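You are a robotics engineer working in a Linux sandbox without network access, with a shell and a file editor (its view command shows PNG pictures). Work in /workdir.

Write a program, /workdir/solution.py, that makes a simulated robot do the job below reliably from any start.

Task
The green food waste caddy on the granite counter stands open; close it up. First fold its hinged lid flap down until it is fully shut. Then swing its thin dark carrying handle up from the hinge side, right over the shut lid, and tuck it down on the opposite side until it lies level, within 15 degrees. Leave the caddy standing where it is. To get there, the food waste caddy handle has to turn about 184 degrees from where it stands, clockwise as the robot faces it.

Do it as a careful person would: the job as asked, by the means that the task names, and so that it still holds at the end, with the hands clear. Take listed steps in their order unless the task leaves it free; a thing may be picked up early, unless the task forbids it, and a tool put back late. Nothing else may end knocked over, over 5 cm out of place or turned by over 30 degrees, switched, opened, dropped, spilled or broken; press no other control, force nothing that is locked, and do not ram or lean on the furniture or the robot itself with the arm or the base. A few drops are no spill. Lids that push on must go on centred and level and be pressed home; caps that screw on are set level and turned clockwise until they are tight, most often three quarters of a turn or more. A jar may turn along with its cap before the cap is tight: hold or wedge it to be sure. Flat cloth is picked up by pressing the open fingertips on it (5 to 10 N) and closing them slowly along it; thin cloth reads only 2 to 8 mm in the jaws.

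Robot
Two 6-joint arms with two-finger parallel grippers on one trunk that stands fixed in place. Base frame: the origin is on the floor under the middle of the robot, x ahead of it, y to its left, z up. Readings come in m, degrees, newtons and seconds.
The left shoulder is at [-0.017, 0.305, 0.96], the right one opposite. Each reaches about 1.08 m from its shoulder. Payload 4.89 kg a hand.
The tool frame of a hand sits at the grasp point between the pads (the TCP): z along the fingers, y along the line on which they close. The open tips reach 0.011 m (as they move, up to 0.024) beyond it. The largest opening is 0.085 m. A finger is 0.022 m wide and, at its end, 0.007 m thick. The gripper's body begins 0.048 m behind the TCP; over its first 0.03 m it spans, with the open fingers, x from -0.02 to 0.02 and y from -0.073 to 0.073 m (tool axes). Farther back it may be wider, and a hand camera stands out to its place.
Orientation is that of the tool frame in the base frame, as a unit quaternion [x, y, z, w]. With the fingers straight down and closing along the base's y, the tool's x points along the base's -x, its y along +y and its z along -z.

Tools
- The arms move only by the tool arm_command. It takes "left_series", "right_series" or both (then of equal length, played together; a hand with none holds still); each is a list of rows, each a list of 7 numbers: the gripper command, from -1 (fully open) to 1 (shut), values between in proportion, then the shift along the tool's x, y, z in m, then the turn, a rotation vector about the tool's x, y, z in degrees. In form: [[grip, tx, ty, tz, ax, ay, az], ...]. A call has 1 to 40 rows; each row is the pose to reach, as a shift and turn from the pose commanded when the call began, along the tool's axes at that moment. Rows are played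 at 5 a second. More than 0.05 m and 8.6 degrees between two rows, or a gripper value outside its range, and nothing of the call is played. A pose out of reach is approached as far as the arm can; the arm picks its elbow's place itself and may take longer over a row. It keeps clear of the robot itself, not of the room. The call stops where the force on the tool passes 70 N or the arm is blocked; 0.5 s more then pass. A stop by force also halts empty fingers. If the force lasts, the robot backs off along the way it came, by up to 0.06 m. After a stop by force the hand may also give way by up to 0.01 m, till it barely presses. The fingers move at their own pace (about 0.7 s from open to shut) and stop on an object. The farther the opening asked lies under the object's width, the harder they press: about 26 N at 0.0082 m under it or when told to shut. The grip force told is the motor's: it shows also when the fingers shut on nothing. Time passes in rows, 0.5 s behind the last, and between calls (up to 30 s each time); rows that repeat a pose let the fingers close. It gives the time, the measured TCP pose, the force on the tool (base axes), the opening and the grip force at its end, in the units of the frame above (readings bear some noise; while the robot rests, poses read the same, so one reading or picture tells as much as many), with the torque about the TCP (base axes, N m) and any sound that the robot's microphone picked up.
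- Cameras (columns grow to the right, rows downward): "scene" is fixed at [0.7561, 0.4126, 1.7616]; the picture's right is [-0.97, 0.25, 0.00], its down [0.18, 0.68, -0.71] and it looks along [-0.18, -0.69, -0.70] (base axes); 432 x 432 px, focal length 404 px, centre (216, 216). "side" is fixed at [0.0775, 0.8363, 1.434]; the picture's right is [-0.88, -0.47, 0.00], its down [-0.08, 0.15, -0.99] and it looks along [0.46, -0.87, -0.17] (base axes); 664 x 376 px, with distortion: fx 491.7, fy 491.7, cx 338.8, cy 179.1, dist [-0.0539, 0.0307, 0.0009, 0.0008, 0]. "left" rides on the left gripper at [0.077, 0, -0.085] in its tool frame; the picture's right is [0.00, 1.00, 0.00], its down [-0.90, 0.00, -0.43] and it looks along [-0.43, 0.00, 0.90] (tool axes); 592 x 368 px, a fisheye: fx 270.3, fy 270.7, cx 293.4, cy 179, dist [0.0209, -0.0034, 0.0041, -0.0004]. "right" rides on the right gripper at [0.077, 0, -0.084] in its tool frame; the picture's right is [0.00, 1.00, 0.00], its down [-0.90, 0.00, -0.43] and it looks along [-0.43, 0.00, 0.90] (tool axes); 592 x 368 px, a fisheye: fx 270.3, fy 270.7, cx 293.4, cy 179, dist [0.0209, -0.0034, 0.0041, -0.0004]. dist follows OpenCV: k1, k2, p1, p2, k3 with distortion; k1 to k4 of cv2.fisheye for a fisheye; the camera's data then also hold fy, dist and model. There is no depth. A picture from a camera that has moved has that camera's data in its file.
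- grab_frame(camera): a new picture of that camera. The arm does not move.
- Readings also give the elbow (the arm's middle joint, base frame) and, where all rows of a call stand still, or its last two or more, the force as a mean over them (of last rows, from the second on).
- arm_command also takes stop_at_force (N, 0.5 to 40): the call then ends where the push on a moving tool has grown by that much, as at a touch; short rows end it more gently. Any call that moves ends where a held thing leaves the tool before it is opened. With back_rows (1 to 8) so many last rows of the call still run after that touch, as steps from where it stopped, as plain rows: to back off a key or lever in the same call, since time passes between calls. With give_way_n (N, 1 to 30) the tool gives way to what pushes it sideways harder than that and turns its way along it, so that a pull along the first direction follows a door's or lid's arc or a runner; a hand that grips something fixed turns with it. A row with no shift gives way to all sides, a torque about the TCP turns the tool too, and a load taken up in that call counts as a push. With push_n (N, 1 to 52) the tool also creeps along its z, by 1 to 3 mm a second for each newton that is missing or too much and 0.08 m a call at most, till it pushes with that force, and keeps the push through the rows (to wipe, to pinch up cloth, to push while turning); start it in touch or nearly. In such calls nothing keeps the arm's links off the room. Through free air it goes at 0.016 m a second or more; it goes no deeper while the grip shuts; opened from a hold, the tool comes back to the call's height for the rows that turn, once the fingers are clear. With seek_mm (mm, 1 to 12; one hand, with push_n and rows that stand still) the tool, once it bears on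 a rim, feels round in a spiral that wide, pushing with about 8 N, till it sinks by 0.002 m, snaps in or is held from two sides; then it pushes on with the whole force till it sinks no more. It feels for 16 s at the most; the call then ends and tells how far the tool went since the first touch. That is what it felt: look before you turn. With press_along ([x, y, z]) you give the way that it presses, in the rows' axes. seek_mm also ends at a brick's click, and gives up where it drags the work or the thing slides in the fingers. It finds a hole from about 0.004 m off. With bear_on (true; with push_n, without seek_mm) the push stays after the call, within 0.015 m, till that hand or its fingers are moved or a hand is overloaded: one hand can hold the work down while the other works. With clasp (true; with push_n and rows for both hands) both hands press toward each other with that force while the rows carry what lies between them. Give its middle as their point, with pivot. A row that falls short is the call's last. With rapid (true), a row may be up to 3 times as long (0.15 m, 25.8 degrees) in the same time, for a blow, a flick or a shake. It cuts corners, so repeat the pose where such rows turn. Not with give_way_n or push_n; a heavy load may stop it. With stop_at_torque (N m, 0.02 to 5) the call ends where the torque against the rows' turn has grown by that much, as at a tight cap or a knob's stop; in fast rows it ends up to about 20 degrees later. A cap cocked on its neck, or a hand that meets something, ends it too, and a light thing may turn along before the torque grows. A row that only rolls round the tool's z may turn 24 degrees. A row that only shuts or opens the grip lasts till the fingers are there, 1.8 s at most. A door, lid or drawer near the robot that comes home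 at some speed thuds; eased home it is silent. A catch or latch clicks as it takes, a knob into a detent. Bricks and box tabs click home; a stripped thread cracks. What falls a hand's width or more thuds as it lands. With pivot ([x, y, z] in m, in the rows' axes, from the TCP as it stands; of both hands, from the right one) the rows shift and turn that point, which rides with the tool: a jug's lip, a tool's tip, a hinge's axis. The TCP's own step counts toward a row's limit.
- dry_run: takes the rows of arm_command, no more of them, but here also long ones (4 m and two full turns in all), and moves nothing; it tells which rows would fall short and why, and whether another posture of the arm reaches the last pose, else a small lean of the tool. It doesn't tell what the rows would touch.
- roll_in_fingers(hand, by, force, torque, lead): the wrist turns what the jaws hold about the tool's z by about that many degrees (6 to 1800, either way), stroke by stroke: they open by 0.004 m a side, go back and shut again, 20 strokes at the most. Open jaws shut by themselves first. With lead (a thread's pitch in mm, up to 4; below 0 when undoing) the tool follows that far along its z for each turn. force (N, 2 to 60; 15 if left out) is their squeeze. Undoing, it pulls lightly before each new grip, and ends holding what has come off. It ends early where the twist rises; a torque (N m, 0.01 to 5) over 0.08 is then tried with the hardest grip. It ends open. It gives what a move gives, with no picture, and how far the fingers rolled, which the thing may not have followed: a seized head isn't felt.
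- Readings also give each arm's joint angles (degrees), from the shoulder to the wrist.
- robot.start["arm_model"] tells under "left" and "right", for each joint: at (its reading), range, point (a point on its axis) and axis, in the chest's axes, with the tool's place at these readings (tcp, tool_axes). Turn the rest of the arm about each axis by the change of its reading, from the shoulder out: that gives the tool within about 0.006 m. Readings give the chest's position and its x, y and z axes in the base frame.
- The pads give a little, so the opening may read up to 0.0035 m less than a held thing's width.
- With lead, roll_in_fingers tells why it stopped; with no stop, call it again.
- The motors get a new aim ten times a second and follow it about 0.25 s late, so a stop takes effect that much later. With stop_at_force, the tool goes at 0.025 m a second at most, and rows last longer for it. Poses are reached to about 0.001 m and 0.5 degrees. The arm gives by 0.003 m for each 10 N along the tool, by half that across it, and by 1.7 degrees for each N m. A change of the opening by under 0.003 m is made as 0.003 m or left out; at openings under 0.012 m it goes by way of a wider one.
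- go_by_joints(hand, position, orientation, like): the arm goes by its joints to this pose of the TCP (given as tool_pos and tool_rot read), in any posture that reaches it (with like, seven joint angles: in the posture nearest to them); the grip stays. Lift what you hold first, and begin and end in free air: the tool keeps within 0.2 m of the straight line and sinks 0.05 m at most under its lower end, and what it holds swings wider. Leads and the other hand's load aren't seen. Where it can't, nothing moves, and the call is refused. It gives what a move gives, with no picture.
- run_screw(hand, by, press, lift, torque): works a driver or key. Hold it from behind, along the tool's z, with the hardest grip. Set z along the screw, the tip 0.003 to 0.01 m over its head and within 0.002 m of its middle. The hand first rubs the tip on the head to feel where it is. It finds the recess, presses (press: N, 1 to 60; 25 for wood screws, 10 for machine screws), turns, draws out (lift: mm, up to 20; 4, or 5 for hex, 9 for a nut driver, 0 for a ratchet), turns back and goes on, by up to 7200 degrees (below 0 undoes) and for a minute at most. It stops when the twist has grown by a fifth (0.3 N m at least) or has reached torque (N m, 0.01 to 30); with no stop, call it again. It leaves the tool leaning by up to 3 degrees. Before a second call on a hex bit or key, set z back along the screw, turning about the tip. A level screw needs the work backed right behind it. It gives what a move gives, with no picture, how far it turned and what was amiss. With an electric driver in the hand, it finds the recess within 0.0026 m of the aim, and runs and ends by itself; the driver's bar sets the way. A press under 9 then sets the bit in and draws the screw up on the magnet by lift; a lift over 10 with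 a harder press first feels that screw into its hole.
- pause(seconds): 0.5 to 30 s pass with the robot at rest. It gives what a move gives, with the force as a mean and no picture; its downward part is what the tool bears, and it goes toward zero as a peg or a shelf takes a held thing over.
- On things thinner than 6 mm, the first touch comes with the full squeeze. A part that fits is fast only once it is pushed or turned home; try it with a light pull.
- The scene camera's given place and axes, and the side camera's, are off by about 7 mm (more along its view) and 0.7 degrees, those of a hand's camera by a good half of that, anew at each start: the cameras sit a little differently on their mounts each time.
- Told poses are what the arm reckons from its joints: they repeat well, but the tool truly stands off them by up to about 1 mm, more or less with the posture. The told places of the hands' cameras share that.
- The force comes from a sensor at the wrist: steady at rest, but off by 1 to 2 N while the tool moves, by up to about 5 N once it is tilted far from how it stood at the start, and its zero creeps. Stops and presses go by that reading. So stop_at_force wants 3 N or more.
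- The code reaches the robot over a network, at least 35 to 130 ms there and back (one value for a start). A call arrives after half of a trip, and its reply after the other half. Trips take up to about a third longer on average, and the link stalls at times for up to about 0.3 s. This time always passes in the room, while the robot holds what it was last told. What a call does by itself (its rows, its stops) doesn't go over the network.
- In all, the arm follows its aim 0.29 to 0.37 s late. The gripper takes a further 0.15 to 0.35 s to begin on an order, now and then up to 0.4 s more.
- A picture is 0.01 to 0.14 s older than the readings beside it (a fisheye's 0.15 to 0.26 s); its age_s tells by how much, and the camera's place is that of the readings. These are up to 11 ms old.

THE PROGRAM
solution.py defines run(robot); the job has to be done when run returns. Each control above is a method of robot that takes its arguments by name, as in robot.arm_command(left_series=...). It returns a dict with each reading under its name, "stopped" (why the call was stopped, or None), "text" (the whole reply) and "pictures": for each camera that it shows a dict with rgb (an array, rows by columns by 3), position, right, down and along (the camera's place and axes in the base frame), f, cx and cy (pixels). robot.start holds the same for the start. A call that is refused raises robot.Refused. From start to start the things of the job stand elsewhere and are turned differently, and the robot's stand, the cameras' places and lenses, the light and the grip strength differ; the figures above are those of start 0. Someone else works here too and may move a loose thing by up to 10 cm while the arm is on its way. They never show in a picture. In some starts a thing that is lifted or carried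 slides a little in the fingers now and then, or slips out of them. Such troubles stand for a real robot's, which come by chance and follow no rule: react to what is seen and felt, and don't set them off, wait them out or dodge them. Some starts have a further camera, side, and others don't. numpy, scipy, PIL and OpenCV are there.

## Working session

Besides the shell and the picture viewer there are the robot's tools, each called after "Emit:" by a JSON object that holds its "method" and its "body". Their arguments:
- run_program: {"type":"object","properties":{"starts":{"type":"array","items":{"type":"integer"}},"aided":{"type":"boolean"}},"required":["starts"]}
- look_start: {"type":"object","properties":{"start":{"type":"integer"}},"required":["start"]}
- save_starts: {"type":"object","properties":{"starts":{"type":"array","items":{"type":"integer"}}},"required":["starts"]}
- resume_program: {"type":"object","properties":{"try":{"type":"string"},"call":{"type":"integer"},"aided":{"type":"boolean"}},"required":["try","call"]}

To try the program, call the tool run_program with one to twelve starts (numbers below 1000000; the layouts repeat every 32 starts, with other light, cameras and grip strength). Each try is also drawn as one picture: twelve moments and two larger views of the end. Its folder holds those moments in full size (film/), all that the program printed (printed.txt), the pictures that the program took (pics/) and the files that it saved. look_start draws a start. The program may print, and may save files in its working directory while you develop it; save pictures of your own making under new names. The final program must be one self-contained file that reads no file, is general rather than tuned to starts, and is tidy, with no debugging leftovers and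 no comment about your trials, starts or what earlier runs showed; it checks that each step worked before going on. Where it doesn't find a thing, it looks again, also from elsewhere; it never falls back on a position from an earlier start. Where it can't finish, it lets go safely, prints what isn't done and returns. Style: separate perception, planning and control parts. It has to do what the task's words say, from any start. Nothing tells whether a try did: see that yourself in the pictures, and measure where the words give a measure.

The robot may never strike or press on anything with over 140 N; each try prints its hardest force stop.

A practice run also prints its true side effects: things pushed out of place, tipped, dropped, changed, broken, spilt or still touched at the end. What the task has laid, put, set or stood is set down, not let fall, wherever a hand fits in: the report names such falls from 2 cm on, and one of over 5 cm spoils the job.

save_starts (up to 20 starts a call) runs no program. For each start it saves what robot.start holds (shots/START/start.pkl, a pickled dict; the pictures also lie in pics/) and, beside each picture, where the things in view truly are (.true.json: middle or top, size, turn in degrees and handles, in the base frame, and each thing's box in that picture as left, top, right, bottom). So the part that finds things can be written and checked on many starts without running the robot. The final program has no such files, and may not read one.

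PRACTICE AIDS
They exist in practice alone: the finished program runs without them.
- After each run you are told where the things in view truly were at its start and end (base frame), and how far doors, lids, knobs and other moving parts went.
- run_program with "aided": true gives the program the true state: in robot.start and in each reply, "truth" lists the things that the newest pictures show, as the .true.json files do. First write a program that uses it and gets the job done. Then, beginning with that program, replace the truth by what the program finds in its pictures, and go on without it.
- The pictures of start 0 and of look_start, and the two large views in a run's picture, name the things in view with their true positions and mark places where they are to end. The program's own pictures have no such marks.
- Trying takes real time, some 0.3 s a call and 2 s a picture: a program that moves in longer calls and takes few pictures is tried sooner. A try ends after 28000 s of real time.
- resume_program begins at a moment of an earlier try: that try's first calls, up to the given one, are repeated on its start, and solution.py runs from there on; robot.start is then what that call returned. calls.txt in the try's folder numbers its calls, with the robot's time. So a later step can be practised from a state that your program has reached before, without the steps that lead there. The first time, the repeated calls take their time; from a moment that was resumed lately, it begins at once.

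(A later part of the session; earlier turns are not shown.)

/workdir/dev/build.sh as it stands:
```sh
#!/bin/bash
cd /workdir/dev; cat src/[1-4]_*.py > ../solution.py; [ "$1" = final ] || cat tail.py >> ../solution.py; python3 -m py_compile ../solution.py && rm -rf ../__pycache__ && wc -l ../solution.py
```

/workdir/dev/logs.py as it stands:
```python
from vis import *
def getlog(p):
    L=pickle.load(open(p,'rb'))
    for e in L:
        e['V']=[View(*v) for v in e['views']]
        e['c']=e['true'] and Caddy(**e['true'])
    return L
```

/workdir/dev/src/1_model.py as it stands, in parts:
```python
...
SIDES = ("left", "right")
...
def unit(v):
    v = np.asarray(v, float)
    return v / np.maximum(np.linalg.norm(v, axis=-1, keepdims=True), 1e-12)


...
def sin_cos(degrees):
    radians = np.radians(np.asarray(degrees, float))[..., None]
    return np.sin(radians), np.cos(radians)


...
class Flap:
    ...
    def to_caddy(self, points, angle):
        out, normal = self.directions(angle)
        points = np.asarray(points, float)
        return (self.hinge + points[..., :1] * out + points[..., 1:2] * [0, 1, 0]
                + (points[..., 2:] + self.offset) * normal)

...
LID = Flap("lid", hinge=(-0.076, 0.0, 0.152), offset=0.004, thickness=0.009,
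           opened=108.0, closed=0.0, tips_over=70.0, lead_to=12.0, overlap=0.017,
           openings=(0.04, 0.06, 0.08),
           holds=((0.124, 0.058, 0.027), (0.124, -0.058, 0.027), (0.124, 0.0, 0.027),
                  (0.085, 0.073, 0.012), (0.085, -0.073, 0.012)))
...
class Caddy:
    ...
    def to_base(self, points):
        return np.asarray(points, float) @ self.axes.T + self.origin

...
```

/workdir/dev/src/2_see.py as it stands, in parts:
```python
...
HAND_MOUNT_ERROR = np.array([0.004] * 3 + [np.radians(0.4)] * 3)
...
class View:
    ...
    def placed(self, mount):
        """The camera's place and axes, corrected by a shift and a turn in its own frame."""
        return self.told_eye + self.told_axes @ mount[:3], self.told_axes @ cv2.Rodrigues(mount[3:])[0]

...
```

View /tmp/m.png

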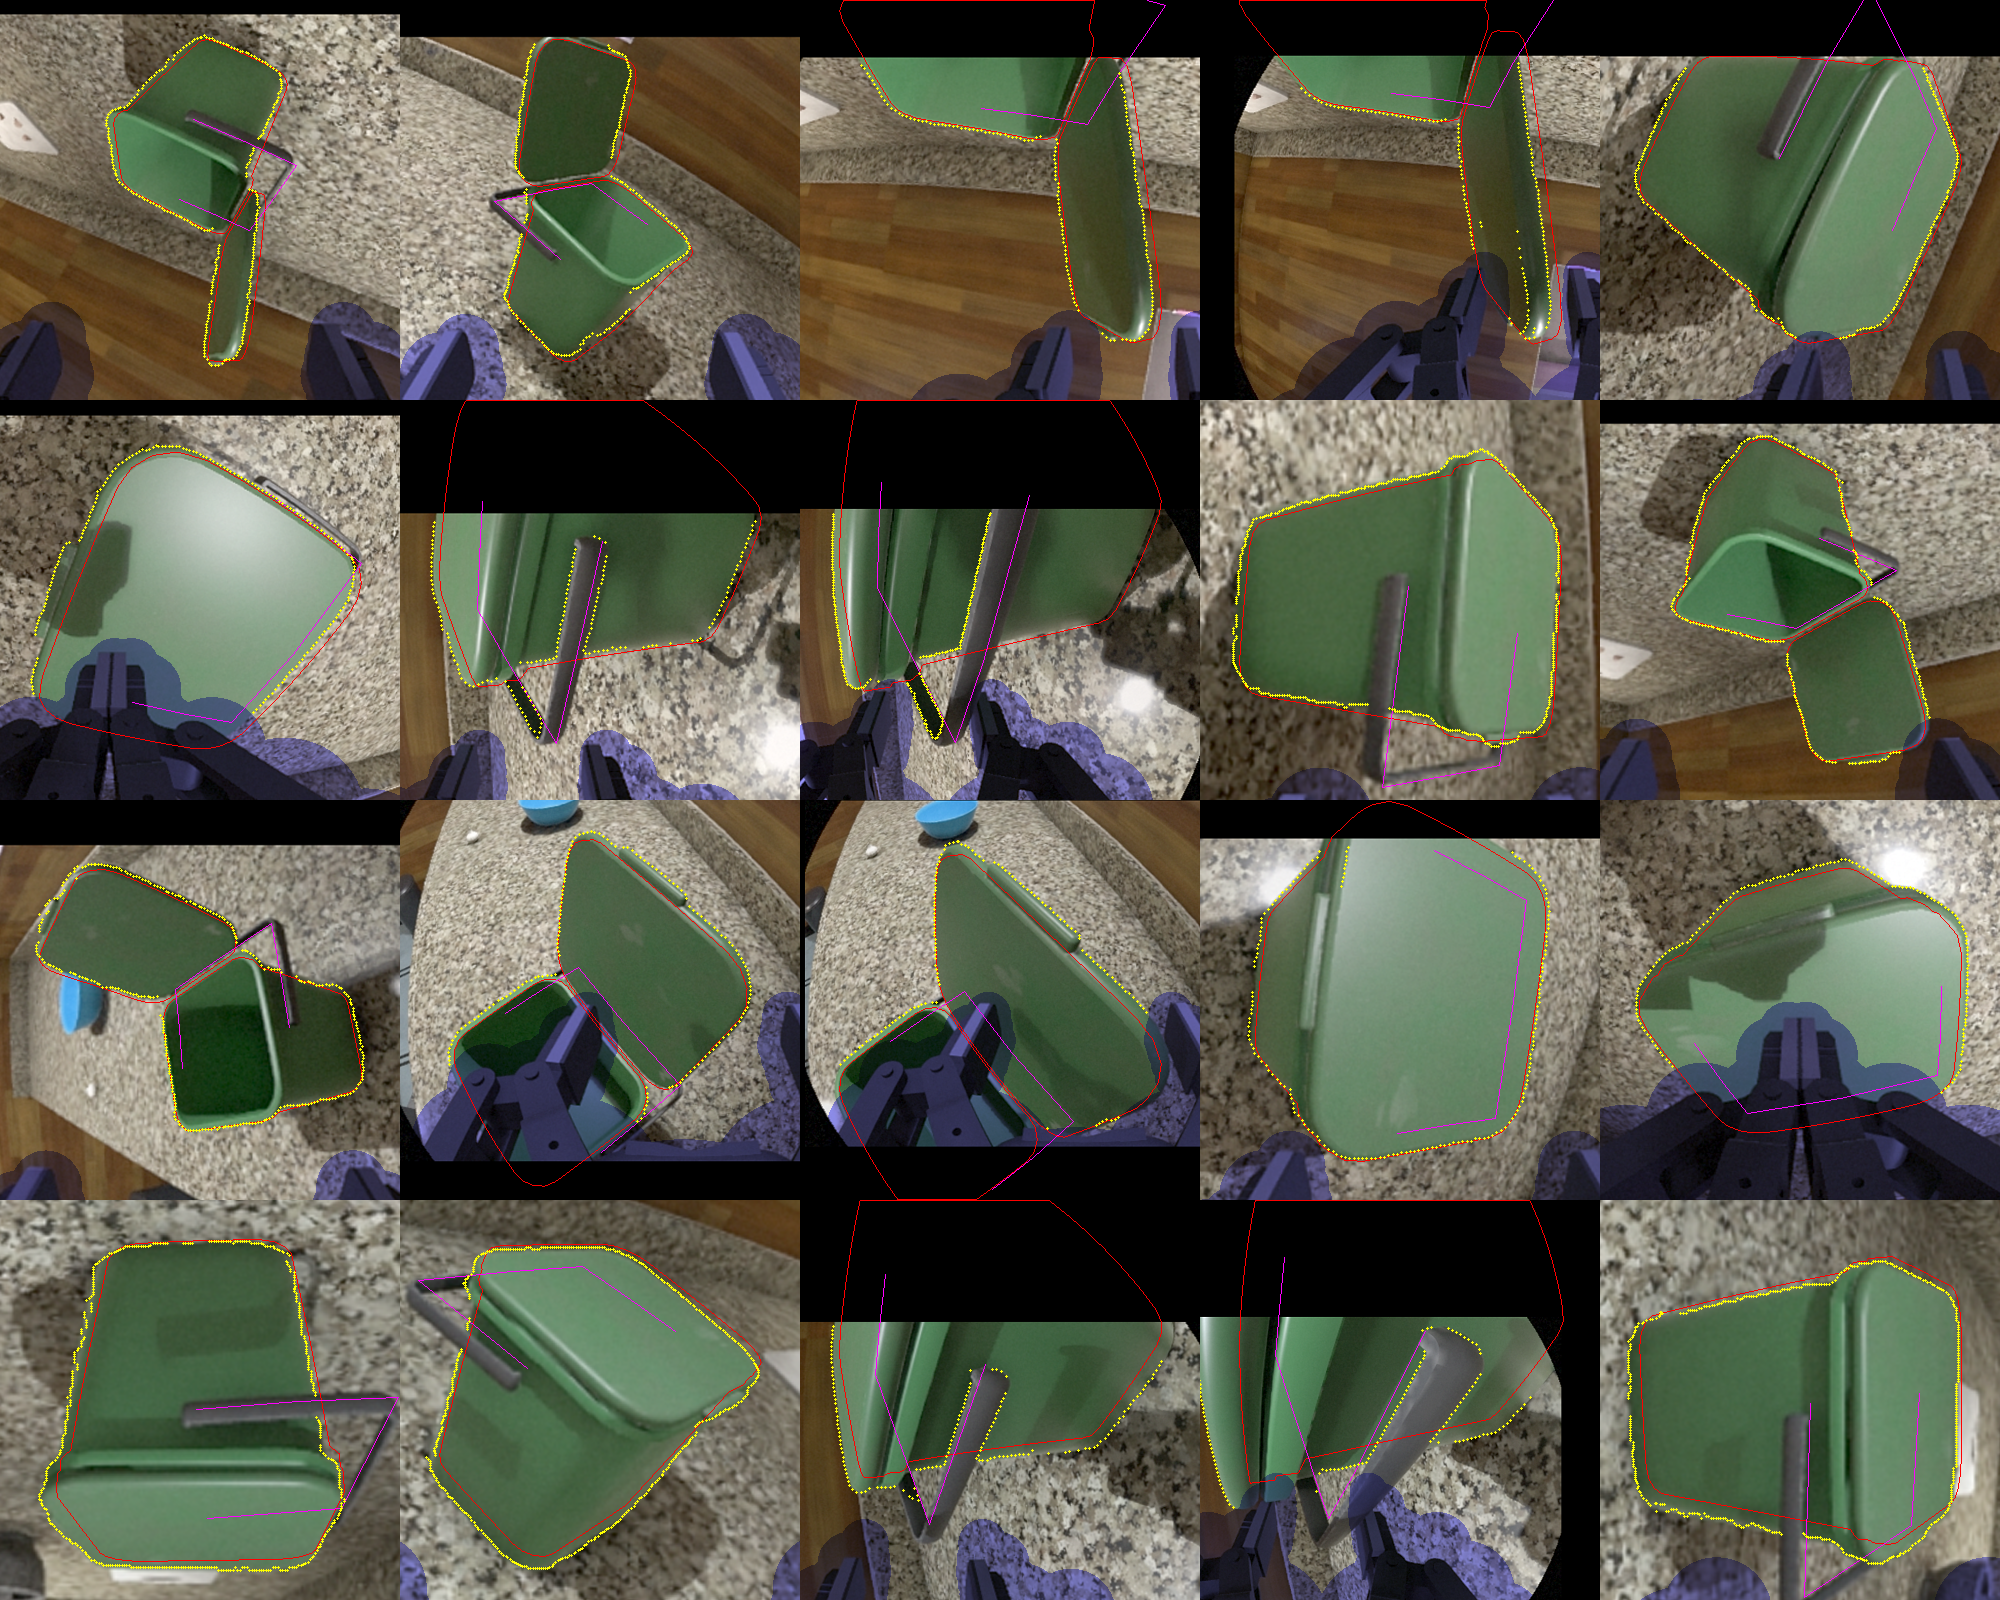

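```bash
cd /workdir/dev; cat > shape.py <<'E'
from logs import *
import sys,glob
runs=sorted(glob.glob('../runs/*/log.pkl'))
data=[]
for r,p in enumerate(runs):
    for e in getlog(p):
        if not e['c']: continue
        for v in e['V']:
            if v.shows_green and v.camera in SIDES: data.append((r,v,e['c']))
keys=sorted({(r,v.camera) for r,v,c in data}); print(len(data),keys)
names='fx fy fr nx ny nr nh rx ry rr rh lback lfront ly lr lbot ltop inset'.split()
p0=np.array([.059,.069,.022,.070,.080,.024,.143,.074,.084,.027,.150,.001,.151,.085,.027,-.0005,.0085,.002])
def ring2(o,h,n=7):
    hx,hy,r=o; s,c=sin_cos(np.linspace(0,90,n)); q=np.hstack([hx-r+r*c,hy-r+r*s,0*s+h]); return np.vstack([q*[a,b,1] for a in(-1,1) for b in(-1,1)])
def parts(p,c):
    d=dict(zip(names,p))
    W=np.vstack([ring2(p[0:3],0),ring2(p[3:6],d['nh'])]); R=np.vstack([ring2(p[7:10],d['nh']),ring2(p[7:10],d['rh'])])
    h=(d['lfront']-d['lback'])/2; m=(d['lfront']+d['lback'])/2; i=d['inset']
    Lp=np.vstack([ring2((h,d['ly'],d['lr']),d['lbot']),ring2((h,d['ly'],d['lr']),d['ltop']-abs(i)),ring2((h-i,d['ly']-i,d['lr']-i),d['ltop'])])+[m,0,-LID.offset]
    return W,R,LID.to_caddy(Lp,c.lid)
def od(P,c,eye,rays):
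    ms=[]
    for pts in P:
        s=c.to_base(pts)-eye; a=unit(s.mean(0)); r=unit([a[1]+1e-9,-a[0],0]); fl=s@np.array([r,np.cross(a,r)]).T/np.maximum(s@a,1e-3)[:,None]
        h=s[cv2.convexHull(fl.astype('f4'),returnPoints=False)[:,0]]
        ms.append((rays@unit(np.cross(np.roll(h,-1,0),h)).T).max(1))
    return np.minimum.reduce(ms)
def res(x,sc):
    p=x[:len(p0)]; M=dict(zip(keys,x[len(p0):].reshape(-1,6))); out=[(p-p0)/0.01]
    for r,v,c in data:
        eye,ax=v.placed(M[r,v.camera]); e=v.focal[0]*od(parts(p,c),c,eye,v.edge_rays@ax.T)
        k=sc*max(1,0.3/np.linalg.norm(eye-c.middle))
        out.append(0.4*sc/k*e/np.sqrt(1+(e/k)**2))
    out+=[m/HAND_MOUNT_ERROR for m in M.values()]
    return np.concatenate(out)
x=np.r_[p0,np.zeros(6*len(keys))]
for sc in (5,2,1):
    R=least_squares(res,x,args=(sc,),x_scale=0.005,max_nfev=15); x=R.x; print(sc,R.cost,dict(zip(names,(x[:len(p0)]*1000).round(1).tolist())),flush=True)
for k,m in zip(keys,x[len(p0):].reshape(-1,6)): print(k,(m[:3]*1000).round(1),np.degrees(m[3:]).round(2))
pickle.dump((keys,x),open('shape.pkl','wb'))
E
time python3 shape.py
```

```text
47 [(0, 'right'), (1, 'right'), (2, 'right'), (3, 'left'), (4, 'left'), (4, 'right')]
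5 2265.9118328576496 {'fx': 61.2, 'fy': 68.8, 'fr': 28.4, 'nx': 67.0, 'ny': 75.9, 'nr': 16.9, 'nh': 143.5, 'rx': 75.9, 'ry': 87.0, 'rr': 35.3, 'rh': 150.8, 'lback': -0.3, 'lfront': 154.0, 'ly': 85.6, 'lr': 34.6, 'lbot': 0.7, 'ltop': 9.4, 'inset': 1.8}
2 786.3729472955761 {'fx': 61.6, 'fy': 69.3, 'fr': 29.7, 'nx': 67.2, 'ny': 76.7, 'nr': 17.5, 'nh': 143.8, 'rx': 75.9, 'ry': 87.3, 'rr': 35.4, 'rh': 151.1, 'lback': 0.1, 'lfront': 153.0, 'ly': 85.6, 'lr': 32.3, 'lbot': 1.0, 'ltop': 9.5, 'inset': 1.7}
1 339.27427068394763 {'fx': 61.7, 'fy': 69.6, 'fr': 30.2, 'nx': 67.5, 'ny': 78.2, 'nr': 19.7, 'nh': 143.9, 'rx': 75.7, 'ry': 87.2, 'rr': 34.6, 'rh': 151.4, 'lback': -0.1, 'lfront': 152.9, 'ly': 85.8, 'lr': 32.0, 'lbot': 1.4, 'ltop': 9.6, 'inset': 1.9}
(0, 'right') [ 5.   0.2 -0.9] [-0.58 -0.17  0.17]
(1, 'right') [-5.6 -4.3  2. ] [0.17 0.11 0.17]
(2, 'right') [4.1 2.1 1. ] [ 1.03 -0.09  0.02]
(3, 'left') [-0.   0.9 -1.5] [ 0.19  0.24 -0.12]
(4, 'left') [ 2.3 -8.2  7.9] [-0.09  0.25 -0.05]
(4, 'right') [-1.1  3.4  4.7] [0.3  0.02 0.19]
real	1m8.569s
user	1m18.:00s
sys	0m0.354s
```

```bash
cd /workdir; dev/build.sh; ls dev runs
```

```text
1133 ../solution.py
dev:
build.sh
cam.py
common.py
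explib.py
kin.py
lib.py
logs.py
overlay.py
plantest.py
seetest.py
shape.pkl
shape.py
show.py
src
t1.py
tail.py
vis.py

runs:
003_start5
004_start7
005_start7
006_start0
007_start12
007_start2
007_start30
007_start4
```

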